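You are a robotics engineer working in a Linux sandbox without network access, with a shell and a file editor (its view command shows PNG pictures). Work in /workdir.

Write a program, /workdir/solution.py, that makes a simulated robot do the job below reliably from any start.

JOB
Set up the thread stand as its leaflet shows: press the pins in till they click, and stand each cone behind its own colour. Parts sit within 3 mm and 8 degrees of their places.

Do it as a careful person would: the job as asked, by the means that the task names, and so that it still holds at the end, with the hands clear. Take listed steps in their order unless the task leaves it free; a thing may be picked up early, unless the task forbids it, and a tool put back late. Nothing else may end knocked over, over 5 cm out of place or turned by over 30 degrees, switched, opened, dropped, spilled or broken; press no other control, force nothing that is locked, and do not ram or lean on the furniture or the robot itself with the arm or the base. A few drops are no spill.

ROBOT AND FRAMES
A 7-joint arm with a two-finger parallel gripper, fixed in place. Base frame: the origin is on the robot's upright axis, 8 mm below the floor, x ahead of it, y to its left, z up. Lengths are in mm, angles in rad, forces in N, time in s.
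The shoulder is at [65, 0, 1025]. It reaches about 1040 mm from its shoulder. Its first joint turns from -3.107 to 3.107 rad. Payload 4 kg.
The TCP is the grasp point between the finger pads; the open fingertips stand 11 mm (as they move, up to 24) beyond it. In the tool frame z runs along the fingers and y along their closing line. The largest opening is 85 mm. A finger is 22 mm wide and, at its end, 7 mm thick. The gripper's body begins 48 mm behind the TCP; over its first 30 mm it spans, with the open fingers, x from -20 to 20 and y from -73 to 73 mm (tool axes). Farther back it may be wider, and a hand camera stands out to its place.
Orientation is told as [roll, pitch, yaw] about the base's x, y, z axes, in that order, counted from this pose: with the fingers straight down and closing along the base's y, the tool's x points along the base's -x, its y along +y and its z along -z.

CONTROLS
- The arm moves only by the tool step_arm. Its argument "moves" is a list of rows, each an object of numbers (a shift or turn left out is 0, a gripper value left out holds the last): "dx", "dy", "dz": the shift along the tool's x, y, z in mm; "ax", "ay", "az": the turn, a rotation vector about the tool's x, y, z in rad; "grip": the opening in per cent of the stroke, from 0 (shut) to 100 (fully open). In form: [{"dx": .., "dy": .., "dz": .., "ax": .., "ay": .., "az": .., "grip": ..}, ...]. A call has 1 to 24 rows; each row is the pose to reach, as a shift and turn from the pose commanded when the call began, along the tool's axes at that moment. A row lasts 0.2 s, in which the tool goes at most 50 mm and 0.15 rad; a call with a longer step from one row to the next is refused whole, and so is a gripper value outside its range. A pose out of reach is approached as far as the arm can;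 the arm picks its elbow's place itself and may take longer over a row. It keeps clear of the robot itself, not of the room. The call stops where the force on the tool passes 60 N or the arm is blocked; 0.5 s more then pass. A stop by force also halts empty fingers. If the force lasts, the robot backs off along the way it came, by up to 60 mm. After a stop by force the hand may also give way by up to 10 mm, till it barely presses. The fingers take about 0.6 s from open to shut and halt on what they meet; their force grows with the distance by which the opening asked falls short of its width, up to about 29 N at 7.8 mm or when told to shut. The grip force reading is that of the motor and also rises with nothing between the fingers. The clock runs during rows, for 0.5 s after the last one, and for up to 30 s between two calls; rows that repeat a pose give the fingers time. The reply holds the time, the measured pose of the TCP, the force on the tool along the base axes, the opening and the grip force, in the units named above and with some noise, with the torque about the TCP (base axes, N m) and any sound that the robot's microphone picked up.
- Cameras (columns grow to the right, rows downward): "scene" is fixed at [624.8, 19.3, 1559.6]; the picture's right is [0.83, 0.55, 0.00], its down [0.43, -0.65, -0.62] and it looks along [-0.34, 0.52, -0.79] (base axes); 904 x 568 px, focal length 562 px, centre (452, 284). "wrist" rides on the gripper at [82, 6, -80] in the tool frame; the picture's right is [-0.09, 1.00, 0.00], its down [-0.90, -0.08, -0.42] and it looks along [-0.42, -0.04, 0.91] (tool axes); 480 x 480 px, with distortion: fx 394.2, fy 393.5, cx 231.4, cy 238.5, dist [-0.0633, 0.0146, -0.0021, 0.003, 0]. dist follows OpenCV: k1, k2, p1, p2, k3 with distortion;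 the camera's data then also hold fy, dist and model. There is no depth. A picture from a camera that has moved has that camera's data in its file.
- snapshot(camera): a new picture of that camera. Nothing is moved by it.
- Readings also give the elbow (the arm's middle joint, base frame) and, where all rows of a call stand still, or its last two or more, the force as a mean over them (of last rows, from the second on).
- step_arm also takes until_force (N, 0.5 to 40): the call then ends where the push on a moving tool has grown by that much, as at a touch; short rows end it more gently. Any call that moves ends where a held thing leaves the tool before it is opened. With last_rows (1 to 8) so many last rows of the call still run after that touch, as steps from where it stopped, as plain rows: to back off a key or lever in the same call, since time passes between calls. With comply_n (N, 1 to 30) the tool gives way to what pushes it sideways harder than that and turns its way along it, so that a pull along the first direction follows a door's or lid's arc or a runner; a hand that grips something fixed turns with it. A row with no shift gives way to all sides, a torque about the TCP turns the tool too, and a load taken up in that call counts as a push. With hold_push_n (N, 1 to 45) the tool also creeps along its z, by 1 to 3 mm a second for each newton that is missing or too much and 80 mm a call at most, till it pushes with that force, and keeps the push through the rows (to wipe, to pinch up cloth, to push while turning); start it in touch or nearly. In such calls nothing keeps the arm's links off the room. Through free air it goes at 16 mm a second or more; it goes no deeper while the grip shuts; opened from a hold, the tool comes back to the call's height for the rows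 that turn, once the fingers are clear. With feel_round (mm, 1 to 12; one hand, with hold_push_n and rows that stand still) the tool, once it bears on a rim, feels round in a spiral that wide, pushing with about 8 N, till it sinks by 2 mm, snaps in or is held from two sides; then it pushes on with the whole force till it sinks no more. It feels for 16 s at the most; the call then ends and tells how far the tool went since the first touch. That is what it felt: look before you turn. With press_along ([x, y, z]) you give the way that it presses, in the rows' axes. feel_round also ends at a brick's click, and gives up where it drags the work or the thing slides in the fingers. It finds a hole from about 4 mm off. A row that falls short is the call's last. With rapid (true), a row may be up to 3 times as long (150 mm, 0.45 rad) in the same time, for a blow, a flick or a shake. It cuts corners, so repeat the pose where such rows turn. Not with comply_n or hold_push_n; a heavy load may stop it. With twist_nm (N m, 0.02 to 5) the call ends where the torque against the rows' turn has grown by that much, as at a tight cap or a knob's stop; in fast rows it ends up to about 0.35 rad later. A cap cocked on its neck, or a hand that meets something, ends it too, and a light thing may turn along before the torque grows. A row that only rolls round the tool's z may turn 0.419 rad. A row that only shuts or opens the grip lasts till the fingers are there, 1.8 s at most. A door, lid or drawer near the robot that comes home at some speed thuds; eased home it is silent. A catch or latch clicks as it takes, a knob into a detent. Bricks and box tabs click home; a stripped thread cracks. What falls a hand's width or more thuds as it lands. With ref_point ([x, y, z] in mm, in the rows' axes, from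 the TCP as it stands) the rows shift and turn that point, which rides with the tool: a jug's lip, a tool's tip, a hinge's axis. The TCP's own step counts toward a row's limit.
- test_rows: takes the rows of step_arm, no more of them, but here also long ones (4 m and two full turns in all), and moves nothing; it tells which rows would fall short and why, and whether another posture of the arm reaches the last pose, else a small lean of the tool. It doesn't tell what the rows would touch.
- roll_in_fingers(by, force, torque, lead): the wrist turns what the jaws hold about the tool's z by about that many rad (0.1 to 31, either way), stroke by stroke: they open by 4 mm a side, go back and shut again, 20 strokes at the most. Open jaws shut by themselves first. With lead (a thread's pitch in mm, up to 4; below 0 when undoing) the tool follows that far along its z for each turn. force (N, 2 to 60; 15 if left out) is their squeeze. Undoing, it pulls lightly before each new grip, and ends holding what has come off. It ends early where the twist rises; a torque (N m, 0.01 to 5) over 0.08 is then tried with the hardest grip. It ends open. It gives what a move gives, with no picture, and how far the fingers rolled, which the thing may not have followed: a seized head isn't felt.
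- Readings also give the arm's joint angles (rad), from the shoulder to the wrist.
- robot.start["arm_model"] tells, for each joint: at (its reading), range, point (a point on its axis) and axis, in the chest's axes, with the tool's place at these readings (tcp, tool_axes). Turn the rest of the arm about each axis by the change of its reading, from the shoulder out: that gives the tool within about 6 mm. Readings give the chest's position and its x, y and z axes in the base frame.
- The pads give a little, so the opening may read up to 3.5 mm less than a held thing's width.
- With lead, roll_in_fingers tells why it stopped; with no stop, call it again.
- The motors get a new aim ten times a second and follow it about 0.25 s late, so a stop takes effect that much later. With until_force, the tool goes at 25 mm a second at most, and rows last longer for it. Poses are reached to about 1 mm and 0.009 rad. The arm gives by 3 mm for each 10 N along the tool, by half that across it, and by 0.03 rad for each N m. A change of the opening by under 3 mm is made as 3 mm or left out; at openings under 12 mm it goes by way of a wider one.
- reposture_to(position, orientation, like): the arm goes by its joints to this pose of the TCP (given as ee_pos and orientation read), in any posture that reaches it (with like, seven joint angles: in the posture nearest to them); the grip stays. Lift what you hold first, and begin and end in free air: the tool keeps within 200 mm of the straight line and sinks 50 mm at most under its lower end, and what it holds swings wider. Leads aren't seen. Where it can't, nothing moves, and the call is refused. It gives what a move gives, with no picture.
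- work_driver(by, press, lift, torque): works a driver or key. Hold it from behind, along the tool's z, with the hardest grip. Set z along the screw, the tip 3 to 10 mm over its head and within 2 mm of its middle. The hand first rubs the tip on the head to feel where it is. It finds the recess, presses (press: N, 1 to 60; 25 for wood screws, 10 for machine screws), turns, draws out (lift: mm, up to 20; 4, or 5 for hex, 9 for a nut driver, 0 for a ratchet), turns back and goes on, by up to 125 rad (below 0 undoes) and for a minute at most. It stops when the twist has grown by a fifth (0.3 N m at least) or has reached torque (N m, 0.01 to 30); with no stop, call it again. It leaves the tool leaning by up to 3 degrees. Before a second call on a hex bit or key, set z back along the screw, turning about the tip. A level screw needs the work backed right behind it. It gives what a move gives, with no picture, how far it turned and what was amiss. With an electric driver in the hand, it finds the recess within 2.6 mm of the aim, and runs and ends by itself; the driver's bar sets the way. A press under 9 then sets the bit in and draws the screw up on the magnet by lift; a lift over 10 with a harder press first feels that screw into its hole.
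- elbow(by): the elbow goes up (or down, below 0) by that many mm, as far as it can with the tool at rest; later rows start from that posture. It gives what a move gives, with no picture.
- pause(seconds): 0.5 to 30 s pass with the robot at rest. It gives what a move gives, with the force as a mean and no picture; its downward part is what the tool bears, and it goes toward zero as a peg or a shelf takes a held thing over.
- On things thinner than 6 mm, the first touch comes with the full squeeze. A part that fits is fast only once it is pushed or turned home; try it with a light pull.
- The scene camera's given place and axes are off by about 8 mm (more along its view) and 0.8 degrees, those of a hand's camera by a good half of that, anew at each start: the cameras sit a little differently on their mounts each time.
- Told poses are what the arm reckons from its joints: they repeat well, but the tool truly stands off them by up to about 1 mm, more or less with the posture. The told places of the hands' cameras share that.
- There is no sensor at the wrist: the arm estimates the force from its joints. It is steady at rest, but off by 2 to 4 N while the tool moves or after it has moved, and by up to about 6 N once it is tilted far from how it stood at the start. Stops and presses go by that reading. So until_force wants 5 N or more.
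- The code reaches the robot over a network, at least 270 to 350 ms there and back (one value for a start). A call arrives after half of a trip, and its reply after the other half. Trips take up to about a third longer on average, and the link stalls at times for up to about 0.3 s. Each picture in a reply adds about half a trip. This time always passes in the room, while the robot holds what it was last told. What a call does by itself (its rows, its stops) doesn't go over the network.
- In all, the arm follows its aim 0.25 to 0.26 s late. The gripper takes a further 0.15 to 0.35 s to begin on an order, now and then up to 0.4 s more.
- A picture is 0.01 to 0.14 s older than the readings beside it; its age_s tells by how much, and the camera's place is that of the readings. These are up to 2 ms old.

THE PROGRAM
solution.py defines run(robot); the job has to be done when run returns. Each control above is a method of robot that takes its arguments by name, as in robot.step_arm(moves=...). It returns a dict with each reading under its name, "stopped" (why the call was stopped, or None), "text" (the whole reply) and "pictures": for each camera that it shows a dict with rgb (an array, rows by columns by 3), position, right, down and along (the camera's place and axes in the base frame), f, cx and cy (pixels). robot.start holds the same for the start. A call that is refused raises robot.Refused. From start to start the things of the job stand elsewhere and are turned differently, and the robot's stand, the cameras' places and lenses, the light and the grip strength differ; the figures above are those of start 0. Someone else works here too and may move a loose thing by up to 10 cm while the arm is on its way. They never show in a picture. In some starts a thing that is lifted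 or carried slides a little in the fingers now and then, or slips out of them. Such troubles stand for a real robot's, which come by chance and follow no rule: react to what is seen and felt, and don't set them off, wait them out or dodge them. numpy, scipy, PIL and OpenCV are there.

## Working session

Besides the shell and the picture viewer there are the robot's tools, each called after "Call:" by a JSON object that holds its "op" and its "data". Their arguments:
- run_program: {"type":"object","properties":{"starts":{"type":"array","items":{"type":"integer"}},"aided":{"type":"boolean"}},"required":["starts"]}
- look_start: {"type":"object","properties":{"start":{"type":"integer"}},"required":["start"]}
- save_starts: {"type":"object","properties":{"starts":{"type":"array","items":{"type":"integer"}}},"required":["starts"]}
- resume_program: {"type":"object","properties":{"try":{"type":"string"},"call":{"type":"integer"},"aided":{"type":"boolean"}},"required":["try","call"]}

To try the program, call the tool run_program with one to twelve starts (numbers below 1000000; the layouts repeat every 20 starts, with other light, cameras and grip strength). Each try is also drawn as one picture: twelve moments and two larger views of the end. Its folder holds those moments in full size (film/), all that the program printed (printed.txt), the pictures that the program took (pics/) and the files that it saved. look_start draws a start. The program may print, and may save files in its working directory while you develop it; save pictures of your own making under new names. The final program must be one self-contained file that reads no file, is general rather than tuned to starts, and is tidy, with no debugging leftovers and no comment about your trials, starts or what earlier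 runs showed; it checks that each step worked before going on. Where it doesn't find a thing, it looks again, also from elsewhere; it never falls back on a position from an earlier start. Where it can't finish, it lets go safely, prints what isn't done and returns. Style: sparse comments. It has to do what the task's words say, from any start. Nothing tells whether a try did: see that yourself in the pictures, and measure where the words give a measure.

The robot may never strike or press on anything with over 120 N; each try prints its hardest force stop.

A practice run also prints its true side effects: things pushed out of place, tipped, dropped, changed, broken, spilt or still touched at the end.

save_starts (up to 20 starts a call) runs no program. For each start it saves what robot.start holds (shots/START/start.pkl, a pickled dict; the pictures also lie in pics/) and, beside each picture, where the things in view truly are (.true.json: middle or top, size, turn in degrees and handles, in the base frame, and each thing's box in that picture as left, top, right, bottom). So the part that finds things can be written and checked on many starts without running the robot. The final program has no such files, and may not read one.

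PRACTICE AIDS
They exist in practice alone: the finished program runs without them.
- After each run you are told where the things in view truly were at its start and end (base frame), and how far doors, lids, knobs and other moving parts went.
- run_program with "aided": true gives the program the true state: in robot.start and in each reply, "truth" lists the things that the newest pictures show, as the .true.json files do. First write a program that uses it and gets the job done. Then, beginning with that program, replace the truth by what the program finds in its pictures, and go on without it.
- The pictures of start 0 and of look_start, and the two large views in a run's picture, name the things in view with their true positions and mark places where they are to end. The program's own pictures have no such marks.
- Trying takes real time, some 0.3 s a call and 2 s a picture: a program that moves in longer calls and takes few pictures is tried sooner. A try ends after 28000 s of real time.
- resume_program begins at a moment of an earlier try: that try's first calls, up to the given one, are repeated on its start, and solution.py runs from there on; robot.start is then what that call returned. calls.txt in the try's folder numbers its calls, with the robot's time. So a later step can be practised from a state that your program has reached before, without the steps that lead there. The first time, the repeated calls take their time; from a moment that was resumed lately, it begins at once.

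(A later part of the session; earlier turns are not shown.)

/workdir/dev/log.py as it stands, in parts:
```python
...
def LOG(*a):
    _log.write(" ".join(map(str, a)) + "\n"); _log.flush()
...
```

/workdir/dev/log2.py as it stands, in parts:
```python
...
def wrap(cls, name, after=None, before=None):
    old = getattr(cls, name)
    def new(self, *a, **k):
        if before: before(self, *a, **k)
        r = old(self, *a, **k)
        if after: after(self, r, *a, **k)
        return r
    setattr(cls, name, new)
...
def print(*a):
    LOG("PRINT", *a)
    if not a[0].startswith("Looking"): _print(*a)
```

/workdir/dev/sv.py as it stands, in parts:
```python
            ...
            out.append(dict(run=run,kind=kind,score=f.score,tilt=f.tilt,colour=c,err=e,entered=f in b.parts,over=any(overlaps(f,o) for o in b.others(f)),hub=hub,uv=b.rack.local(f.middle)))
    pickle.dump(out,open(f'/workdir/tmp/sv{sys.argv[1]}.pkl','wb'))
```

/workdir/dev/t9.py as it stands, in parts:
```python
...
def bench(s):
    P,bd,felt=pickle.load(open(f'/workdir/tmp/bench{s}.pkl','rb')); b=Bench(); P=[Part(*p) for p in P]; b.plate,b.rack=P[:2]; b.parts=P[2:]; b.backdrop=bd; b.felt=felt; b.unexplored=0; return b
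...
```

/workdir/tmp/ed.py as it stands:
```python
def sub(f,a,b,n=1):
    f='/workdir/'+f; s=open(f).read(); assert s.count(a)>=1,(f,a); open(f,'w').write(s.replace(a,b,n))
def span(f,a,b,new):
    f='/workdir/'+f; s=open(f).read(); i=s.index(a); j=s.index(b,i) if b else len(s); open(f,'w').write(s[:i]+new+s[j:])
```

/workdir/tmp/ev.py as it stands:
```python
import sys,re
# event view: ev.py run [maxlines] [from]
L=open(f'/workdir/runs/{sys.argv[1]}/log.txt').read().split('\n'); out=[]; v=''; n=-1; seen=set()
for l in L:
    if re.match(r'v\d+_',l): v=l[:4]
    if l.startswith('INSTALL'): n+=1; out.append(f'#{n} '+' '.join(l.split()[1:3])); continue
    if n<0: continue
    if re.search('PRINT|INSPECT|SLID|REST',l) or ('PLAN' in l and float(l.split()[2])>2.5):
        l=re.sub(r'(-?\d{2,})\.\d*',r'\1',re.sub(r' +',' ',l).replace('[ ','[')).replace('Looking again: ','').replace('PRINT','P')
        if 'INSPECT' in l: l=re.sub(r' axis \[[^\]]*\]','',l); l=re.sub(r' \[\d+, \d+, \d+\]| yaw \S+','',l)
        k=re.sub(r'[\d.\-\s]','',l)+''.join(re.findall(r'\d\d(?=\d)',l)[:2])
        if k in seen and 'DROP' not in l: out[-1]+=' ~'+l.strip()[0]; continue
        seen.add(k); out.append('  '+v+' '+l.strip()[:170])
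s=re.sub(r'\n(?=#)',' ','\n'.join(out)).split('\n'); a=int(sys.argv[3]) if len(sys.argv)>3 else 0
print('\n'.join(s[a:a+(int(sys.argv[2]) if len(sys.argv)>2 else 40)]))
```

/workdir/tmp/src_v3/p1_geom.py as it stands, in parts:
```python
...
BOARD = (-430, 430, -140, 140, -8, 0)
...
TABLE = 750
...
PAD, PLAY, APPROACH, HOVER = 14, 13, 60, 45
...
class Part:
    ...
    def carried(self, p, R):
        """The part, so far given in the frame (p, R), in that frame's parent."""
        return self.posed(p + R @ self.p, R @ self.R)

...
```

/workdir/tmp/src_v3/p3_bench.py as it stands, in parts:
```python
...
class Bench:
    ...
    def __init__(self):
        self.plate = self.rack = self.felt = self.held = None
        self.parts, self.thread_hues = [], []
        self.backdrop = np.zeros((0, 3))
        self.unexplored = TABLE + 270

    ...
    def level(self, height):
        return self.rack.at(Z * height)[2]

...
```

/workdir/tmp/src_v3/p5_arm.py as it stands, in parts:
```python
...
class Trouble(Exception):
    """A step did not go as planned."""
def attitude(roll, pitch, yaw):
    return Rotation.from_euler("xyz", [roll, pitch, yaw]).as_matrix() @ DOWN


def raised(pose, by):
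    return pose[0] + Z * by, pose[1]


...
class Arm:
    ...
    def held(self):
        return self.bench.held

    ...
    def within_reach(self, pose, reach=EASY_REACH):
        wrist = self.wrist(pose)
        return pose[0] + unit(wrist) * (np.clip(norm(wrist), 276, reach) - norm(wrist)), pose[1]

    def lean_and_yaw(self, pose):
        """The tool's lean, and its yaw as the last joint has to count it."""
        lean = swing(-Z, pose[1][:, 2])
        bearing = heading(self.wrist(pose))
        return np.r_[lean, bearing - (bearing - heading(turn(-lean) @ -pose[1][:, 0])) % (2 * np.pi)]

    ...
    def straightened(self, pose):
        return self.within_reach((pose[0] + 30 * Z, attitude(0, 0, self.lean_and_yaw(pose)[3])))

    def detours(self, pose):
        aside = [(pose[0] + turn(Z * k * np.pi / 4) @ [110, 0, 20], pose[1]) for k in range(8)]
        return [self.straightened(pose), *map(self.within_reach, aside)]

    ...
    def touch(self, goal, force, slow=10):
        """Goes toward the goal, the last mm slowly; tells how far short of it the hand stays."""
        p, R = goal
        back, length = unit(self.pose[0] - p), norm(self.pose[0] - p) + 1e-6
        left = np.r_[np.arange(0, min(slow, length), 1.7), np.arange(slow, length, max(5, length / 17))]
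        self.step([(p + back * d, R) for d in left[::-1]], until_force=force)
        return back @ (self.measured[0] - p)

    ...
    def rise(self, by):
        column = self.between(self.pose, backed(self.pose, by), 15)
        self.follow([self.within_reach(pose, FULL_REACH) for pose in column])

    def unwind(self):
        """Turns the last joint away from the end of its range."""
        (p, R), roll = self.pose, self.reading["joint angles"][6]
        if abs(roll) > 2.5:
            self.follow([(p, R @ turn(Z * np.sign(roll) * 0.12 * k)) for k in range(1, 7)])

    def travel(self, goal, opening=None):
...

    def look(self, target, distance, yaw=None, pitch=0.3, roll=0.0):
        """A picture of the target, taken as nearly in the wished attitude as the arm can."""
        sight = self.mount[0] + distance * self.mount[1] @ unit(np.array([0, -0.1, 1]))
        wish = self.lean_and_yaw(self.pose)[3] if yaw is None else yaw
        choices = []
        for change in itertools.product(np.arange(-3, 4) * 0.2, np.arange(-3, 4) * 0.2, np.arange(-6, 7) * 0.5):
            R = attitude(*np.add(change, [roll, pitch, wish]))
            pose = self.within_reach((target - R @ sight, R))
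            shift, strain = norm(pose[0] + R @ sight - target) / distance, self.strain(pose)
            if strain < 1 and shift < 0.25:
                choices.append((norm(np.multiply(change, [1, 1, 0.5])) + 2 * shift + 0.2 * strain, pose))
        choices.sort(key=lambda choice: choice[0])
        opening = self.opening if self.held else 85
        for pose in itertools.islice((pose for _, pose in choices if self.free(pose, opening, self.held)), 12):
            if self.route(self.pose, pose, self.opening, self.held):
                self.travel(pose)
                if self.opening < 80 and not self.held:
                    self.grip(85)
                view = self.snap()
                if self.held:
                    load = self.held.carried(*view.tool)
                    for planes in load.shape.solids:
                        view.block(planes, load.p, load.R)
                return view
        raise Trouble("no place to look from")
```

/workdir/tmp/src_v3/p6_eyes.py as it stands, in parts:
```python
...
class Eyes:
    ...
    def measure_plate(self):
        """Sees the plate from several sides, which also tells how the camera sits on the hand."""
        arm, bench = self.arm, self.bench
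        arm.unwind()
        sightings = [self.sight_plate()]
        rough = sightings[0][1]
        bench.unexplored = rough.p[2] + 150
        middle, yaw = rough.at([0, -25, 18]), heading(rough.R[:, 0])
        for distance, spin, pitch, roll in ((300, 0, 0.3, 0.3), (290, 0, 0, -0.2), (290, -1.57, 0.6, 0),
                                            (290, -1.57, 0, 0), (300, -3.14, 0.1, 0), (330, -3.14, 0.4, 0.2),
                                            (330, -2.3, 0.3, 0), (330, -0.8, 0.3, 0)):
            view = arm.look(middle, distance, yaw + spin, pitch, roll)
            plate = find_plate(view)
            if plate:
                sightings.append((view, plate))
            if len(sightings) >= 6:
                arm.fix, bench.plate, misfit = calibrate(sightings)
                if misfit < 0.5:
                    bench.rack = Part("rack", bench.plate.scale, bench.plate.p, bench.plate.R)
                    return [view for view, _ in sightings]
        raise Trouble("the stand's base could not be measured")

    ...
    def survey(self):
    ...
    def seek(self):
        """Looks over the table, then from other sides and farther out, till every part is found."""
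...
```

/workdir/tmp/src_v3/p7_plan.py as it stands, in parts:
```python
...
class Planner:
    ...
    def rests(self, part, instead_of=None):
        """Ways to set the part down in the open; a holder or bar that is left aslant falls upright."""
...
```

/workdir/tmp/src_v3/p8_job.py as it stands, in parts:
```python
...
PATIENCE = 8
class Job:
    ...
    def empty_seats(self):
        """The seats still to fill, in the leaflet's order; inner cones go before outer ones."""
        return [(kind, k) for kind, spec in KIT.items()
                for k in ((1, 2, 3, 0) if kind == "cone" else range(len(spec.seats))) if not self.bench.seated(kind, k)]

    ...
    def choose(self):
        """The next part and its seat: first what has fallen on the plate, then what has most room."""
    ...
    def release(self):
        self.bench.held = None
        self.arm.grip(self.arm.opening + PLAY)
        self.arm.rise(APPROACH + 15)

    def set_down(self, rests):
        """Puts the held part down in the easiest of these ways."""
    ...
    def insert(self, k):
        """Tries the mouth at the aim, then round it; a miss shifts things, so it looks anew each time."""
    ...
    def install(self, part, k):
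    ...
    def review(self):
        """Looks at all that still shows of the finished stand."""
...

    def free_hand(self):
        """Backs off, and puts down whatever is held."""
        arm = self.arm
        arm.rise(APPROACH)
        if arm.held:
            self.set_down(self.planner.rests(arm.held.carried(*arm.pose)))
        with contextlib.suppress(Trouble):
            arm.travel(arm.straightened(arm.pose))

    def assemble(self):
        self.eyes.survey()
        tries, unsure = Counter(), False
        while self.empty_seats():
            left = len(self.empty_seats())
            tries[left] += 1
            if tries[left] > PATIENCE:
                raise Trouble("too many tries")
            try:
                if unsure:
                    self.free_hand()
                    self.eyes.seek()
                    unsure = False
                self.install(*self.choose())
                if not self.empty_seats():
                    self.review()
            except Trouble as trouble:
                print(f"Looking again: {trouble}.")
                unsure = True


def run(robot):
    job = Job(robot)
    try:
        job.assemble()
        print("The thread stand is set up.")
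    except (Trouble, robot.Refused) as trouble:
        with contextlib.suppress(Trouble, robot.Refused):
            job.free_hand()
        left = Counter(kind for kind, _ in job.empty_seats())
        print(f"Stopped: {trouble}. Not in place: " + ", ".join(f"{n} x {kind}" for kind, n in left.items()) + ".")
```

```bash
cd /workdir && cat > /tmp/e1.py <<'EOF'
import sys; sys.path.insert(0,'/workdir/tmp')
from ed import sub, span
A='src/p5_arm.py'; J='src/p8_job.py'; E='src/p6_eyes.py'; B='src/p3_bench.py'
sub(A,"self.within_reach((pose[0] + 30 * Z, attitude(0, 0, self.lean_and_yaw(pose)[3])))","self.within_reach((pose[0], attitude(0, 0, self.lean_and_yaw(pose)[3])))")
sub(A,"return [self.straightened(pose), *map","return [self.straightened(raised(pose, 30)), *map")
sub(A,'''    def look(self, target''','''    def back_off(self):
        """Rises and straightens the hand, as far as room and reach allow."""
        with contextlib.suppress(Trouble):
            self.rise(APPROACH)
        for by in (30, 0):
            with contextlib.suppress(Trouble):
                return self.travel(self.straightened(raised(self.pose, by)))

    def look(self, target''')
span(J,"    def free_hand(self):",None,'''    def free_hand(self):
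        """Backs off, and puts down whatever is held."""
        arm = self.arm
        load = arm.held and arm.held.carried(*arm.pose)
        arm.back_off()
        if arm.held:
            self.set_down(self.planner.rests(load))

    def let_go(self):
        """Frees the hand at any rate: what cannot be carried away is lowered where it is."""
        arm = self.arm
        with contextlib.suppress(Exception):
            self.free_hand()
        if arm.held:
            with contextlib.suppress(Exception):
                arm.touch(raised(arm.pose, self.bench.level(BOARD[4]) - arm.pose[0][2]), 6)
                self.release()

    def assemble(self):
        tries, unsure = Counter(), False
        while self.empty_seats():
            left = len(self.empty_seats())
            tries[left] += 1
            if tries[left] > PATIENCE:
                raise Trouble("too many tries")
            try:
                if unsure:
                    self.free_hand()
                if not self.eyes.first_views:
                    self.eyes.survey()
                elif unsure:
                    self.eyes.seek()
                unsure = False
                self.install(*self.choose())
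                if not self.empty_seats():
                    self.review()
            except (Trouble, self.arm.robot.Refused) as trouble:
                print(f"Looking again: {trouble}.")
                unsure = True


def run(robot):
    job = Job(robot)
    try:
        job.assemble()
        print("The thread stand is set up.")
    except Exception as trouble:
        job.let_go()
        left = Counter(kind for kind, _ in job.empty_seats())
        print(f"Stopped: {trouble}. Not in place: " + ", ".join(f"{n} x {kind}" for kind, n in left.items()) + ".")
''')
sub(B,"self.unexplored = TABLE + 270","self.unexplored = 0")
sub(E,"        arm.unwind()\n","        bench.unexplored = TABLE + 270\n        arm.unwind()\n")
open('/workdir/dev/log2.py','a').write('''wrap(Job, "let_go", before=lambda s: LOG("TRACE", traceback.format_exc()))\n''')
EOF
python /tmp/e1.py && ./mk.sh dev/log.py dev/log2.py && python -c "import solution" && rm -f log.txt; awk 'length>120{print FILENAME": "FNR": "length}' src/*.py; df -h /workdir | tail -1; du -sh runs
```

```text
src/p4_find.py: 240: 125
src/p6_eyes.py: 5: 122
/dev/vda        252G  9.5G   72G  12% /
7.7G	runs
```

Call:
{"op": "run_program", "data": {"starts": [300,301,302,303,304,305,306,307,308,309]}}

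```text
start 300: the program ran to its end; ended at 588 s after 278 calls; force stops 0; side effects: none; picture: runs/030_start300/film.png
truly, at the start (base frame, mm): cone holder middle [179.0, 503.0, 770.0], turned -151.0 degrees; pink thread cone middle [90.0, 840.0, 807.0], turned 155.0 degrees; cone holder middle [305.0, 661.0, 770.0], turned 97.0 degrees; teal thread cone middle [101.0, 687.0, 807.0], turned 127.0 degrees; cone holder middle [575.0, 473.0, 766.0], turned 93.0 degrees; orange thread cone middle [179.0, 741.0, 807.0], turned 145.0 degrees; cone holder middle [531.0, 372.0, 770.0], turned 50.0 degrees; purple thread cone middle [29.0, 745.0, 807.0], turned -81.0 degrees; square mast middle [588.0, 346.0, 842.0], turned -28.0 degrees; guide bar middle [438.0, 275.0, 768.0], turned -4.0 degrees; cone pin middle [466.0, 496.0, 793.0], turned 55.0 degrees; cone pin middle [498.0, 465.0, 793.0], turned 26.0 degrees; cone pin middle [529.0, 434.0, 793.0], turned -31.0 degrees; cone pin middle [561.0, 402.0, 793.0], turned 9.0 degrees; thread stand base middle [282.0, 561.0, 777.0], turned -45.0 degrees; thread stand project board middle [282.0, 561.0, 766.0], turned -45.0 degrees
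truly, at the end (base frame, mm): pink thread cone middle [209.0, 619.0, 823.0], turned 63.0 degrees; teal thread cone middle [252.0, 575.0, 823.0], turned 127.0 degrees; orange thread cone middle [295.0, 532.0, 823.0], turned 160.0 degrees; purple thread cone middle [339.0, 488.0, 823.0], turned -66.0 degrees; square mast middle [308.0, 588.0, 859.0], turned 45.0 degrees; guide bar middle [308.0, 588.0, 943.0], turned -45.0 degrees; cone pin middle [339.0, 488.0, 799.0], turned 8.0 degrees; thread stand base middle [282.0, 561.0, 777.0], turned -45.0 degrees; thread stand project board middle [282.0, 561.0, 766.0], turned -45.0 degrees; thread stand leaflet middle [607.0, 711.0, 881.0], turned -39.0 degrees
The thread stand is set up.

start 301: the program ran to its end; ended at 562 s after 263 calls; force stops 0; side effects: none; picture: runs/030_start301/film.png
truly, at the start (base frame, mm): cone holder middle [418.0, 557.0, 760.0], turned 44.0 degrees; pink thread cone middle [153.0, 740.0, 806.0], turned 163.0 degrees; cone holder middle [440.0, 485.0, 767.0], turned 132.0 degrees; teal thread cone middle [151.0, 551.0, 806.0], turned 37.0 degrees; cone holder middle [636.0, 327.0, 764.0], turned -2.0 degrees; orange thread cone middle [231.0, 650.0, 806.0], turned -70.0 degrees; cone holder middle [493.0, 101.0, 767.0], turned -104.0 degrees; purple thread cone middle [68.0, 670.0, 806.0], turned -99.0 degrees; square mast middle [650.0, 226.0, 842.0], turned -43.0 degrees; guide bar middle [589.0, 222.0, 766.0], turned -40.0 degrees; cone pin middle [513.0, 367.0, 791.0], turned -26.0 degrees; cone pin middle [545.0, 334.0, 791.0], turned 137.0 degrees; cone pin middle [577.0, 301.0, 791.0], turned -142.0 degrees; cone pin middle [609.0, 268.0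, 791.0], turned 10.0 degrees
truly, at the end (base frame, mm): pink thread cone middle [251.0, 498.0, 823.0], turned -166.0 degrees; teal thread cone middle [295.0, 453.0, 823.0], turned 37.0 degrees; orange thread cone middle [339.0, 407.0, 823.0], turned -25.0 degrees; purple thread cone middle [383.0, 363.0, 823.0], turned -100.0 degrees; square mast middle [352.0, 464.0, 859.0], turned -45.0 degrees; guide bar middle [352.0, 465.0, 946.0], turned -46.0 degrees; cone pin middle [382.0, 362.0, 797.0], turned -6.0 degrees; thread stand base middle [325.0, 438.0, 775.0], turned -46.0 degrees; thread stand project board middle [325.0, 438.0, 763.0], turned -46.0 degrees; thread stand leaflet middle [616.0, 598.0, 878.0], turned -54.0 degrees
The thread stand is set up.

start 302: the program ran to its end; ended at 577 s after 255 calls; force stops 0; side effects: none; picture: runs/030_start302/film.png
truly, at the start (base frame, mm): cone holder middle [584.0, 214.0, 761.0], turned -6.0 degrees; pink thread cone middle [152.0, 842.0, 807.0], turned -175.0 degrees; cone holder middle [490.0, 534.0, 761.0], turned -162.0 degrees; teal thread cone middle [112.0, 688.0, 807.0], turned 150.0 degrees; cone holder middle [398.0, 196.0, 769.0], turned 33.0 degrees; orange thread cone middle [232.0, 770.0, 807.0], turned -5.0 degrees; cone holder middle [522.0, 330.0, 769.0], turned -79.0 degrees; purple thread cone middle [73.0, 780.0, 807.0], turned 43.0 degrees; square mast middle [587.0, 324.0, 844.0], turned 124.0 degrees; guide bar middle [396.0, 269.0, 767.0], turned -53.0 degrees; cone pin middle [468.0, 456.0, 793.0], turned -88.0 degrees; cone pin middle [497.0, 419.0, 793.0], turned -150.0 degrees; cone pin middle [526.0, 383.0, 793.0], turned -127.0 degrees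; cone pin middle [554.0, 347.0, 793.0], turned 93.0 degrees
truly, at the end (base frame, mm): pink thread cone middle [219.0, 615.0, 825.0], turned 95.0 degrees; teal thread cone middle [258.0, 565.0, 825.0], turned 150.0 degrees; orange thread cone middle [298.0, 515.0, 825.0], turned 40.0 degrees; cone holder middle [337.0, 464.0, 786.0], turned -123.0 degrees; purple thread cone middle [337.0, 465.0, 825.0], turned 58.0 degrees; square mast middle [317.0, 570.0, 861.0], turned 128.0 degrees; guide bar middle [317.0, 570.0, 949.0], turned -52.0 degrees; cone pin middle [298.0, 514.0, 799.0], turned -76.0 degrees; cone pin middle [337.0, 464.0, 799.0], turned 93.0 degrees; thread stand base middle [287.0, 546.0, 776.0], turned -52.0 degrees; thread stand project board middle [287.0, 546.0, 765.0], turned -52.0 degrees; thread stand leaflet middle [557.0, 735.0, 879.0], turned -52.0 degrees
The thread stand is set up.

start 303: the program ran to its end; ended at 703 s after 301 calls; force stops 0; side effects: none; picture: runs/030_start303/film.png
truly, at the start (base frame, mm): cone holder middle [414.0, 136.0, 770.0], turned 158.0 degrees; pink thread cone middle [569.0, 599.0, 810.0], turned -37.0 degrees; cone holder middle [652.0, 105.0, 770.0], turned -27.0 degrees; teal thread cone middle [444.0, 491.0, 810.0], turned 105.0 degrees; cone holder middle [655.0, -144.0, 770.0], turned -111.0 degrees; orange thread cone middle [584.0, 475.0, 810.0], turned 14.0 degrees; cone holder middle [577.0, -73.0, 770.0], turned -108.0 degrees; purple thread cone middle [470.0, 578.0, 810.0], turned 2.0 degrees; square mast middle [626.0, -123.0, 847.0], turned 92.0 degrees; guide bar middle [408.0, 10.0, 769.0], turned -154.0 degrees; cone pin middle [618.0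, 78.0, 795.0], turned -57.0 degrees; cone pin middle [620.0, 31.0, 795.0], turned -121.0 degrees; cone pin middle [622.0, -16.0, 795.0], turned 70.0 degrees; cone pin middle [624.0, -63.0, 795.0], turned 129.0 degrees; thread stand base middle [522.0, 261.0, 778.0], turned -88.0 degrees; thread stand project board middle [522.0, 261.0, 766.0], turned -88.0 degrees
truly, at the end (base frame, mm): pink thread cone middle [505.0, 358.0, 827.0], turned 4.0 degrees; teal thread cone middle [508.0, 294.0, 827.0], turned 105.0 degrees; cone holder middle [514.0, 164.0, 788.0], turned -118.0 degrees; orange thread cone middle [511.0, 229.0, 827.0], turned 60.0 degrees; purple thread cone middle [514.0, 164.0, 827.0], turned 1.0 degrees; square mast middle [561.0, 263.0, 865.0], turned 92.0 degrees; guide bar middle [560.0, 263.0, 954.0], turned -88.0 degrees; cone pin middle [511.0, 228.0, 801.0], turned 69.0 degrees; cone pin middle [513.0, 164.0, 801.0], turned 128.0 degrees; thread stand base middle [522.0, 261.0, 778.0], turned -88.0 degrees; thread stand project board middle [521.0, 261.0, 766.0], turned -88.0 degrees; thread stand leaflet middle [824.0, 192.0, 880.0], turned -93.0 degrees
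The thread stand is set up.

start 304: the program ran to its end; ended at 674 s after 283 calls; force stops 0; side effects: none; picture: runs/030_start304/film.png
truly, at the start (base frame, mm): cone holder middle [232.0, 424.0, 752.0], turned 153.0 degrees; pink thread cone middle [139.0, 826.0, 797.0], turned 174.0 degrees; cone holder middle [481.0, 428.0, 759.0], turned 76.0 degrees; teal thread cone middle [159.0, 665.0, 797.0], turned -142.0 degrees; cone holder middle [611.0, 268.0, 755.0], turned 8.0 degrees; orange thread cone middle [230.0, 739.0, 797.0], turned 177.0 degrees; cone holder middle [471.0, 202.0, 756.0], turned 154.0 degrees; purple thread cone middle [78.0, 767.0, 797.0], turned -33.0 degrees; square mast middle [621.0, 335.0, 832.0], turned 135.0 degrees; guide bar middle [471.0, 292.0, 758.0], turned -29.0 degrees; cone pin middle [498.0, 495.0, 783.0], turned -21.0 degrees; cone pin middle [530.0, 463.0, 783.0], turned 115.0 degrees; cone pin middle [562.0, 432.0, 783.0], turned -35.0 degrees; cone pin middle [593.0, 400.0, 783.0], turned -29.0 degrees; thread stand base middle [313.0, 561.0, 767.0], turned -45.0 degrees; thread stand project board middle [313.0, 561.0, 756.0], turned -45.0 degrees
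truly, at the end (base frame, mm): pink thread cone middle [240.0, 619.0, 814.0], turned 82.0 degrees; cone holder middle [327.0, 532.0, 776.0], turned 76.0 degrees; teal thread cone middle [284.0, 575.0, 814.0], turned -142.0 degrees; orange thread cone middle [328.0, 531.0, 814.0], turned -154.0 degrees; purple thread cone middle [371.0, 488.0, 814.0], turned 11.0 degrees; square mast middle [340.0, 588.0, 849.0], turned 135.0 degrees; guide bar middle [340.0, 588.0, 934.0], turned 135.0 degrees; cone pin middle [284.0, 575.0, 788.0], turned 114.0 degrees; cone pin middle [327.0, 531.0, 789.0], turned -40.0 degrees; cone pin middle [371.0, 488.0, 788.0], turned -28.0 degrees; thread stand base middle [314.0, 561.0, 767.0], turned -45.0 degrees; thread stand project board middle [313.0, 561.0, 756.0], turned -45.0 degrees; thread stand leaflet middle [566.0, 799.0, 871.0], turned -58.0 degrees
The thread stand is set up.

start 305: the program ran to its end; ended at 550 s after 250 calls; force stops 0; side effects: none; picture: runs/030_start305/film.png
truly, at the start (base frame, mm): cone holder middle [135.0, 491.0, 768.0], turned 7.0 degrees; pink thread cone middle [47.0, 778.0, 806.0], turned -140.0 degrees; cone holder middle [473.0, 511.0, 768.0], turned 24.0 degrees; teal thread cone middle [75.0, 599.0, 806.0], turned 54.0 degrees; cone holder middle [467.0, 283.0, 768.0], turned -12.0 degrees; orange thread cone middle [161.0, 697.0, 806.0], turned 103.0 degrees; cone holder middle [538.0, 255.0, 768.0], turned -170.0 degrees; purple thread cone middle [-6.0, 684.0, 806.0], turned 141.0 degrees; square mast middle [593.0, 317.0, 842.0], turned 127.0 degrees; guide bar middle [440.0, 207.0, 766.0], turned -64.0 degrees; cone pin middle [459.0, 466.0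, 792.0], turned -66.0 degrees; cone pin middle [494.0, 437.0, 792.0], turned -113.0 degrees; cone pin middle [529.0, 407.0, 792.0], turned -146.0 degrees; cone pin middle [564.0, 378.0, 792.0], turned -79.0 degrees; thread stand base middle [266.0, 518.0, 775.0], turned -40.0 degrees; thread stand project board middle [266.0, 518.0, 764.0], turned -40.0 degrees
truly, at the end (base frame, mm): cone holder middle [330.0, 448.0, 785.0], turned 7.0 degrees; pink thread cone middle [186.0, 570.0, 823.0], turned -85.0 degrees; teal thread cone middle [235.0, 529.0, 823.0], turned 56.0 degrees; orange thread cone middle [282.0, 489.0, 823.0], turned 148.0 degrees; purple thread cone middle [330.0, 448.0, 823.0], turned 140.0 degrees; square mast middle [290.0, 547.0, 859.0], turned 140.0 degrees; guide bar middle [290.0, 547.0, 945.0], turned -40.0 degrees; cone pin middle [330.0, 448.0, 797.0], turned -66.0 degrees; cone pin middle [282.0, 488.0, 797.0], turned -112.0 degrees; thread stand base middle [266.0, 518.0, 775.0], turned -40.0 degrees; thread stand project board middle [265.0, 518.0, 764.0], turned -40.0 degrees; thread stand leaflet middle [521.0, 672.0, 879.0], turned -40.0 degrees
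The thread stand is set up.

start 306: the program ran to its end; ended at 551 s after 258 calls; force stops 0; side effects: none; picture: runs/030_start306/film.png
truly, at the start (base frame, mm): cone holder middle [141.0, 499.0, 768.0], turned -5.0 degrees; pink thread cone middle [96.0, 814.0, 805.0], turned -85.0 degrees; cone holder middle [205.0, 339.0, 760.0], turned 149.0 degrees; teal thread cone middle [95.0, 663.0, 805.0], turned 147.0 degrees; cone holder middle [387.0, 201.0, 768.0], turned -64.0 degrees; orange thread cone middle [154.0, 742.0, 805.0], turned 66.0 degrees; cone holder middle [445.0, 261.0, 768.0], turned 94.0 degrees; purple thread cone middle [17.0, 753.0, 805.0], turned 27.0 degrees; square mast middle [562.0, 284.0, 841.0], turned 139.0 degrees; guide bar middle [458.0, 334.0, 766.0], turned -48.0 degrees; cone pin middle [421.0, 448.0, 791.0], turned -94.0 degrees; cone pin middle [451.0, 414.0, 791.0], turned 135.0 degrees; cone pin middle [480.0, 379.0, 791.0], turned -11.0 degrees; cone pin middle [509.0, 345.0, 791.0], turned 3.0 degrees; thread stand base middle [241.0, 529.0, 775.0], turned -50.0 degrees; thread stand project board middle [241.0, 529.0, 764.0], turned -50.0 degrees
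truly, at the end (base frame, mm): pink thread cone middle [172.0, 592.0, 822.0], turned -175.0 degrees; teal thread cone middle [213.0, 545.0, 822.0], turned 147.0 degrees; orange thread cone middle [253.0, 497.0, 822.0], turned 111.0 degrees; purple thread cone middle [292.0, 451.0, 822.0], turned 42.0 degrees; square mast middle [269.0, 553.0, 858.0], turned 130.0 degrees; guide bar middle [269.0, 553.0, 943.0], turned -50.0 degrees; cone pin middle [252.0, 498.0, 797.0], turned -11.0 degrees; cone pin middle [293.0, 450.0, 797.0], turned 3.0 degrees; thread stand base middle [241.0, 529.0, 775.0], turned -50.0 degrees; thread stand project board middle [241.0, 529.0, 764.0], turned -50.0 degrees; thread stand leaflet middle [477.0, 772.0, 879.0], turned -41.0 degrees
The thread stand is set up.

start 307: the program ran to its end; ended at 576 s after 257 calls; force stops 0; side effects: none; picture: runs/030_start307/film.png
truly, at the start (base frame, mm): cone holder middle [163.0, 483.0, 764.0], turned 46.0 degrees; pink thread cone middle [129.0, 826.0, 804.0], turned 162.0 degrees; cone holder middle [347.0, 366.0, 764.0], turned 57.0 degrees; teal thread cone middle [105.0, 651.0, 804.0], turned -24.0 degrees; cone holder middle [561.0, 332.0, 764.0], turned 33.0 degrees; orange thread cone middle [206.0, 720.0, 804.0], turned -130.0 degrees; cone holder middle [577.0, 205.0, 764.0], turned 132.0 degrees; purple thread cone middle [42.0, 749.0, 804.0], turned -20.0 degrees; square mast middle [651.0, 311.0, 842.0], turned -47.0 degrees; guide bar middle [495.0, 212.0, 763.0], turned 95.0 degrees; cone pin middle [508.0, 456.0, 789.0], turned -50.0 degrees; cone pin middle [542.0, 422.0, 789.0], turned -120.0 degrees; cone pin middle [575.0, 388.0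, 789.0], turned 63.0 degrees; cone pin middle [609.0, 354.0, 789.0], turned 121.0 degrees; thread stand base middle [313.0, 529.0, 772.0], turned -45.0 degrees; thread stand project board middle [312.0, 528.0, 760.0], turned -45.0 degrees
truly, at the end (base frame, mm): pink thread cone middle [236.0, 590.0, 822.0], turned 72.0 degrees; teal thread cone middle [282.0, 544.0, 822.0], turned -25.0 degrees; orange thread cone middle [327.0, 497.0, 822.0], turned -105.0 degrees; purple thread cone middle [373.0, 451.0, 822.0], turned -19.0 degrees; square mast middle [341.0, 557.0, 860.0], turned -46.0 degrees; guide bar middle [341.0, 557.0, 950.0], turned 135.0 degrees; cone pin middle [373.0, 450.0, 795.0], turned 121.0 degrees; thread stand base middle [313.0, 529.0, 772.0], turned -45.0 degrees; thread stand project board middle [312.0, 528.0, 760.0], turned -45.0 degrees; thread stand leaflet middle [433.0, 811.0, 874.0], turned -43.0 degrees
The thread stand is set up.

start 308: the program ran to its end; ended at 676 s after 292 calls; force stops 0; side effects: none; picture: runs/030_start308/film.png
truly, at the start (base frame, mm): cone holder middle [522.0, 552.0, 748.0], turned -79.0 degrees; pink thread cone middle [204.0, 791.0, 796.0], turned 50.0 degrees; cone holder middle [464.0, 519.0, 756.0], turned -128.0 degrees; teal thread cone middle [193.0, 637.0, 796.0], turned -158.0 degrees; cone holder middle [591.0, 167.0, 756.0], turned 81.0 degrees; orange thread cone middle [297.0, 703.0, 796.0], turned 108.0 degrees; cone holder middle [558.0, 274.0, 756.0], turned 13.0 degrees; purple thread cone middle [141.0, 737.0, 796.0], turned -89.0 degrees; square mast middle [670.0, 239.0, 833.0], turned 131.0 degrees; guide bar middle [464.0, 165.0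, 754.0], turned -102.0 degrees; cone pin middle [564.0, 398.0, 781.0], turned -20.0 degrees; cone pin middle [595.0, 362.0, 781.0], turned -86.0 degrees; cone pin middle [625.0, 325.0, 781.0], turned -22.0 degrees; cone pin middle [656.0, 288.0, 781.0], turned -125.0 degrees
truly, at the end (base frame, mm): pink thread cone middle [303.0, 555.0, 813.0], turned 107.0 degrees; teal thread cone middle [345.0, 502.0, 813.0], turned -159.0 degrees; orange thread cone middle [387.0, 454.0, 813.0], turned 138.0 degrees; purple thread cone middle [430.0, 404.0, 813.0], turned -89.0 degrees; square mast middle [405.0, 511.0, 851.0], turned 130.0 degrees; guide bar middle [406.0, 511.0, 941.0], turned 130.0 degrees; cone pin middle [386.0, 453.0, 787.0], turned -23.0 degrees; cone pin middle [429.0, 403.0, 787.0], turned -125.0 degrees; thread stand base middle [375.0, 486.0, 764.0], turned -50.0 degrees; thread stand project board middle [375.0, 486.0, 752.0], turned -50.0 degrees; thread stand leaflet middle [697.0, 638.0, 866.0], turned -49.0 degrees
The thread stand is set up.

start 309: the program ran to its end; ended at 556 s after 256 calls; force stops 0; side effects: none; picture: runs/030_start309/film.png
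truly, at the start (base frame, mm): cone holder middle [288.0, 485.0, 768.0], turned -19.0 degrees; pink thread cone middle [237.0, 814.0, 806.0], turned -133.0 degrees; cone holder middle [442.0, 270.0, 768.0], turned -157.0 degrees; teal thread cone middle [220.0, 628.0, 806.0], turned 37.0 degrees; cone holder middle [573.0, 289.0, 768.0], turned -99.0 degrees; orange thread cone middle [298.0, 710.0, 806.0], turned 154.0 degrees; cone holder middle [701.0, 245.0, 768.0], turned 148.0 degrees; purple thread cone middle [157.0, 741.0, 806.0], turned 15.0 degrees; square mast middle [715.0, 291.0, 842.0], turned 131.0 degrees; guide bar middle [514.0, 263.0, 766.0], turned 116.0 degrees; cone pin middle [586.0, 438.0, 792.0], turned -83.0 degrees; cone pin middle [616.0, 404.0, 792.0], turned -19.0 degrees; cone pin middle [646.0, 369.0, 792.0], turned 75.0 degrees; cone pin middle [676.0, 335.0, 792.0], turned -175.0 degrees; thread stand base middle [402.0, 519.0, 775.0], turned -49.0 degrees; thread stand project board middle [402.0, 519.0, 764.0], turned -49.0 degrees
truly, at the end (base frame, mm): pink thread cone middle [330.0, 583.0, 823.0], turned 153.0 degrees; teal thread cone middle [373.0, 535.0, 823.0], turned 38.0 degrees; orange thread cone middle [413.0, 488.0, 823.0], turned -176.0 degrees; purple thread cone middle [455.0, 441.0, 823.0], turned 14.0 degrees; square mast middle [430.0, 544.0, 859.0], turned 131.0 degrees; guide bar middle [430.0, 544.0, 946.0], turned 131.0 degrees; cone pin middle [414.0, 487.0, 797.0], turned 75.0 degrees; cone pin middle [455.0, 440.0, 797.0], turned -160.0 degrees; thread stand base middle [402.0, 519.0, 775.0], turned -49.0 degrees; thread stand project board middle [402.0, 519.0, 764.0], turned -49.0 degrees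; thread stand leaflet middle [630.0, 726.0, 878.0], turned -66.0 degrees
The thread stand is set up.
```

View /workdir/runs/030_start308/film.png

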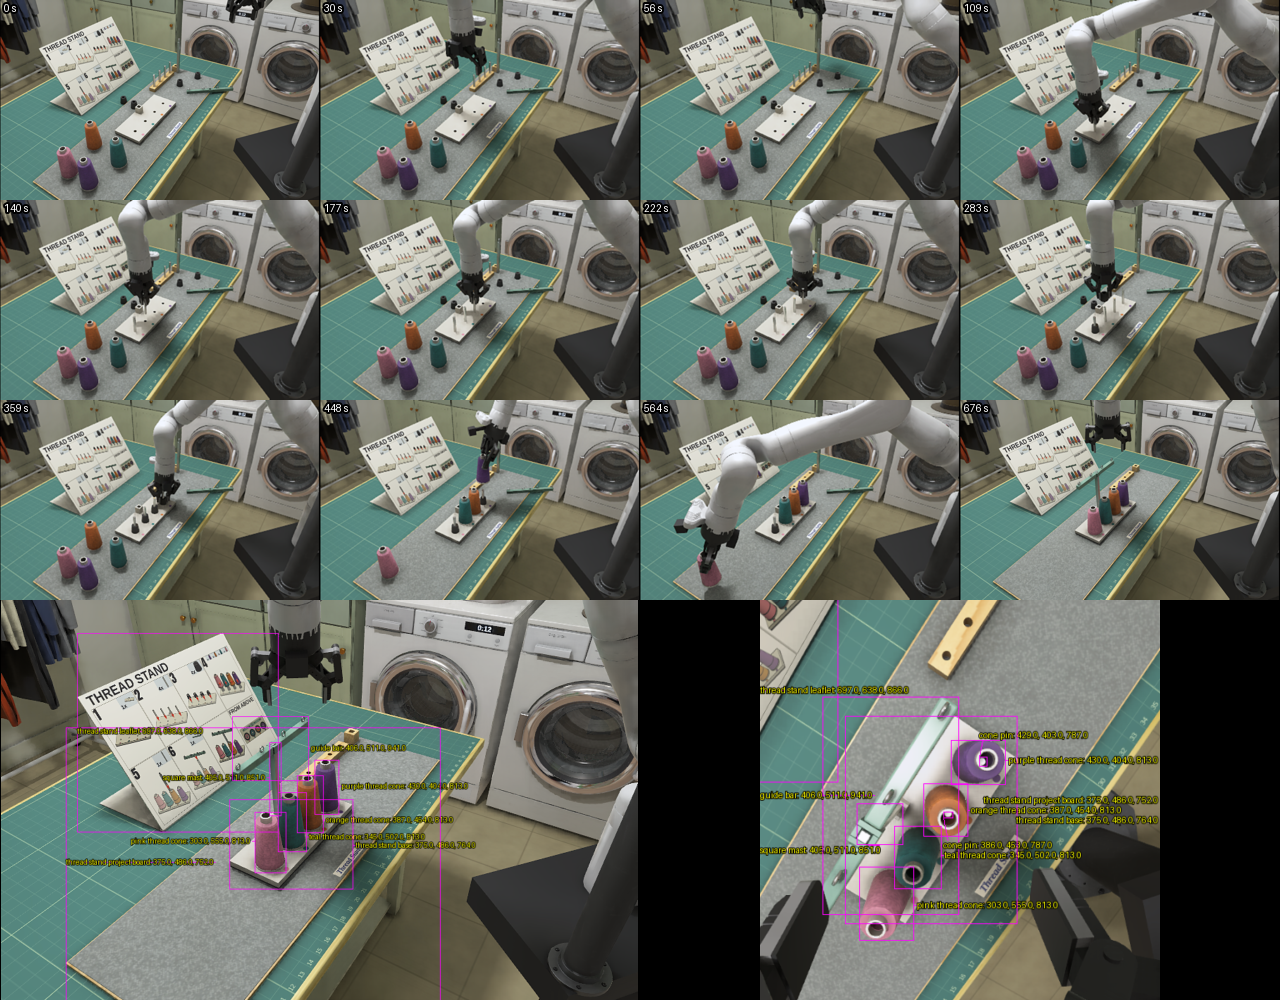

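```bash
cd /workdir; for s in 300 301 302 303 304 305 306 307 308 309; do echo "== $s"; python tmp/ev.py 030_start$s 30 | cut -c1-330; done
```

```text
== 300
#0 pin 0 #1 pin 1 #2 pin 2 #3 pin 3 #4 holder 0 #5 holder 1 #6 holder 2 #7 holder 3 #8 cone 1 #9 cone 2 #10 cone 3 #11 cone 0 #12 mast 0
  v046 HOLD SLID fit check_held mast score 0.52 [-17 0. 142] -> [-20 0.06 141] axis [0.14 -0. -0.99] -> [0.16 0. -0.99] None ~H #13 bar 0
  v051 PLAN cost 2.60 w 16/31 toolz [-0.24 -0.01 -0.97] uv [336 -101 7.93]
  v056 P The thread stand is set up.
== 301
#0 pin 0 #1 pin 1 #2 pin 2 #3 pin 3 #4 holder 0 #5 holder 1 #6 holder 2 #7 holder 3 #8 cone 1 #9 cone 2 #10 cone 3 #11 cone 0
  v043 HOLD SLID fit check_held cone score 0.39 [-23 0. 79] -> [-25 -0.39 86 ] axis [0.34 -0. -0.94] -> [0.34 0. -0.94] None #12 mast 0 #13 bar 0
  v048 PLAN cost 3.52 w 17/25 toolz [0.05 -0.16 -0.99] uv [353 39 7.56]
  v051 HOLD SLID fit check_held bar score 0.52 [2.76 0. 29] -> [2.1 -0.14 30] axis [-0.14 -0. -0.99] -> [-0.13 -0. -0.99] None
  v054 P The thread stand is set up.
== 302
#0 pin 0 #1 pin 1 #2 pin 2 #3 pin 3 #4 holder 0 #5 holder 1 #6 holder 2 #7 holder 3 #8 cone 1 #9 cone 2
  v037 HOLD SLID fit check_held cone score 0.46 [-28 0. 77] -> [-30 0.16 81] axis [0.4 0. -0.92] -> [0.41 -0. -0.91] None #10 cone 3 #11 cone 0 #12 mast 0 #13 bar 0
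  v052 P The thread stand is set up.
== 303
#0 pin 0 #1 pin 1 #2 pin 2 #3 pin 3 #4 holder 0
  v021 P the fingers met something on their way to the holder.
  v031 INSPECT holder [629 125 770] s0.79 tilt 0 => holder [629 126 770] s0.55 tilt 0 None #5 holder 0 #6 holder 1 #7 holder 2 #8 holder 3
  v040 PLAN cost 3.56 w 27/42 toolz [-0.29 0.15 -0.95] uv [417 117 15] #9 cone 1 #10 cone 2 #11 cone 3
  v051 HOLD SLID fit check_held cone score 0.45 [-17 0. 83] -> [-18 -0.23 87] axis [0.24 -0. -0.97] -> [0.25 0. -0.97] None #12 cone 0 #13 mast 0 #14 bar 0
  v063 P The thread stand is set up.
== 304
#0 pin 0 #1 pin 1 #2 pin 2 #3 pin 3 #4 holder 0 #5 holder 1 #6 holder 2 #7 holder 3 #8 cone 1 #9 cone 2 #10 cone 3
  v039 P the cone slipped out of the fingers.
  v049 INSPECT cone [143 702 795] s0.65 tilt 1 => cone [143 702 795] s0.59 tilt 0 None #11 cone 3 #12 cone 0 #13 mast 0 #14 bar 0
  v063 P The thread stand is set up.
== 305
#0 pin 0 #1 pin 1 #2 pin 2 #3 pin 3 #4 holder 0 #5 holder 1 #6 holder 2 #7 holder 3 #8 cone 1 #9 cone 2 #10 cone 3 #11 cone 0 #12 mast 0 #13 bar 0
  v049 HOLD SLID fit check_held bar score 0.61 [-2.13 0. 27] -> [-2.69 -0.03 31] axis [0.13 -0. -0.99] -> [0.13 0. -0.99] None
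  v052 P The thread stand is set up.
== 306
#0 pin 0 #1 pin 1 #2 pin 2 #3 pin 3 #4 holder 0 #5 holder 1 #6 holder 2 #7 holder 3 #8 cone 1 #9 cone 2 #10 cone 3 #11 cone 0 #12 mast 0 #13 bar 0
  v047 PLAN cost 3.82 w 16/24 toolz [-0.1 0.09 -0.99] uv [307 39 7.54]
  v052 P The thread stand is set up.
== 307
#0 pin 0 #1 pin 1 #2 pin 2 #3 pin 3 #4 holder 0 #5 holder 1 #6 holder 2 #7 holder 3 #8 cone 1 #9 cone 2
  v037 HOLD SLID fit check_held cone score 0.36 [-22 -0. 82] -> [-25 0.12 81] axis [0.31 0. -0.95] -> [0.34 -0.01 -0.94] None #10 cone 3 #11 cone 0 #12 mast 0 #13 bar 0
  v049 HOLD SLID fit check_held bar score 0.49 [-4.37 0. 29] -> [-5.52 -0.25 32] axis [0.24 -0. -0.97] -> [0.24 0. -0.97] None
  v052 P The thread stand is set up.
== 308
#0 pin 0 #1 pin 1 #2 pin 2 #3 pin 3 #4 holder 0 #5 holder 1 #6 holder 2 #7 holder 3 #8 cone 1 #9 cone 2 #10 cone 3 #11 cone 0
  v042 P the cone is not where it was.
  v052 INSPECT cone [137 780 795 ] s0.58 tilt 0 => cone [137 780 795] s0.57 tilt 1 None #12 cone 0 #13 mast 0 #14 bar 0
  v064 P The thread stand is set up.
== 309
#0 pin 0 #1 pin 1 #2 pin 2 #3 pin 3 #4 holder 0 #5 holder 1 #6 holder 2 #7 holder 3 #8 cone 1 #9 cone 2 #10 cone 3 #11 cone 0 #12 mast 0 #13 bar 0
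  v047 PLAN cost 2.97 w 17/32 toolz [-0.14 0.2 -0.97] uv [278 -87 7.96]
  v052 P The thread stand is set up.
```

```bash
cd /workdir && ls shots | wc -l && ls shots/100/pics && python - <<'EOF'
import json,glob,cv2,numpy as np
ims=[]
for s in list(range(100,112)):
    t=json.load(open(glob.glob(f'shots/{s}/pics/*scene.true.json')[0]))
    T=t if isinstance(t,list) else t.get('things',t)
    L=[x for x in T if 'leaflet' in x['name']]
    if s==100: print(L)
    if not L: continue
    im=cv2.imread(glob.glob(f'shots/{s}/pics/*scene.png')[0])
    b=[v for k,v in L[0].items() if 'box' in k][0]
    l,tp,r,bt=[int(max(0,v)) for v in b]
    ims.append(cv2.resize(im[tp:bt,l:r],(480,400),interpolation=cv2.INTER_CUBIC))
while len(ims)%4: ims.append(np.zeros_like(ims[0]))
cv2.imwrite('tmp/a.png',np.vstack([np.hstack(ims[i:i+4]) for i in range(0,len(ims),4)]))
EOF
```

```text
90
000_scene.json
000_scene.png
000_scene.true.json
000_wrist.json
000_wrist.png
000_wrist.true.json
[]Traceback (most recent call last):
  File "<stdin>", line 14, in <module>
    return _nx.concatenate(arrs, 0, dtype=dtype, casting=casting)
           ~~~~~~~~~~~~~~~^^^^^^^^^^^^^^^^^^^^^^^^^^^^^^^^^^^^^^^
ValueError: need at least one array to concatenate
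```

```bash
cd /workdir && ls runs/030_start300/film | head -20 && python - <<'EOF'
import json,glob,cv2,numpy as np
ims=[]
for s in range(300,310):
    f=sorted(glob.glob(f'runs/030_start{s}/film/*.png'))[0]
    im=cv2.imread(f); print(im.shape)
    ims.append(cv2.resize(im,(640,402),interpolation=cv2.INTER_AREA))
while len(ims)%3: ims.append(np.zeros_like(ims[0]))
cv2.imwrite('tmp/a.png',np.vstack([np.hstack(ims[i:i+3]) for i in range(0,len(ims),3)]))
EOF
```

```text
00_0s.png
01_31s.png
02_83s.png
03_108s.png
04_137s.png
05_172s.png
06_204s.png
07_255s.png
08_320s.png
09_400s.png
10_497s.png
11_588s.png
(400, 640, 3)
(400, 640, 3)
(400, 640, 3)
(400, 640, 3)
(400, 640, 3)
(400, 640, 3)
(400, 640, 3)
(400, 640, 3)
(400, 640, 3)
(400, 640, 3)
```

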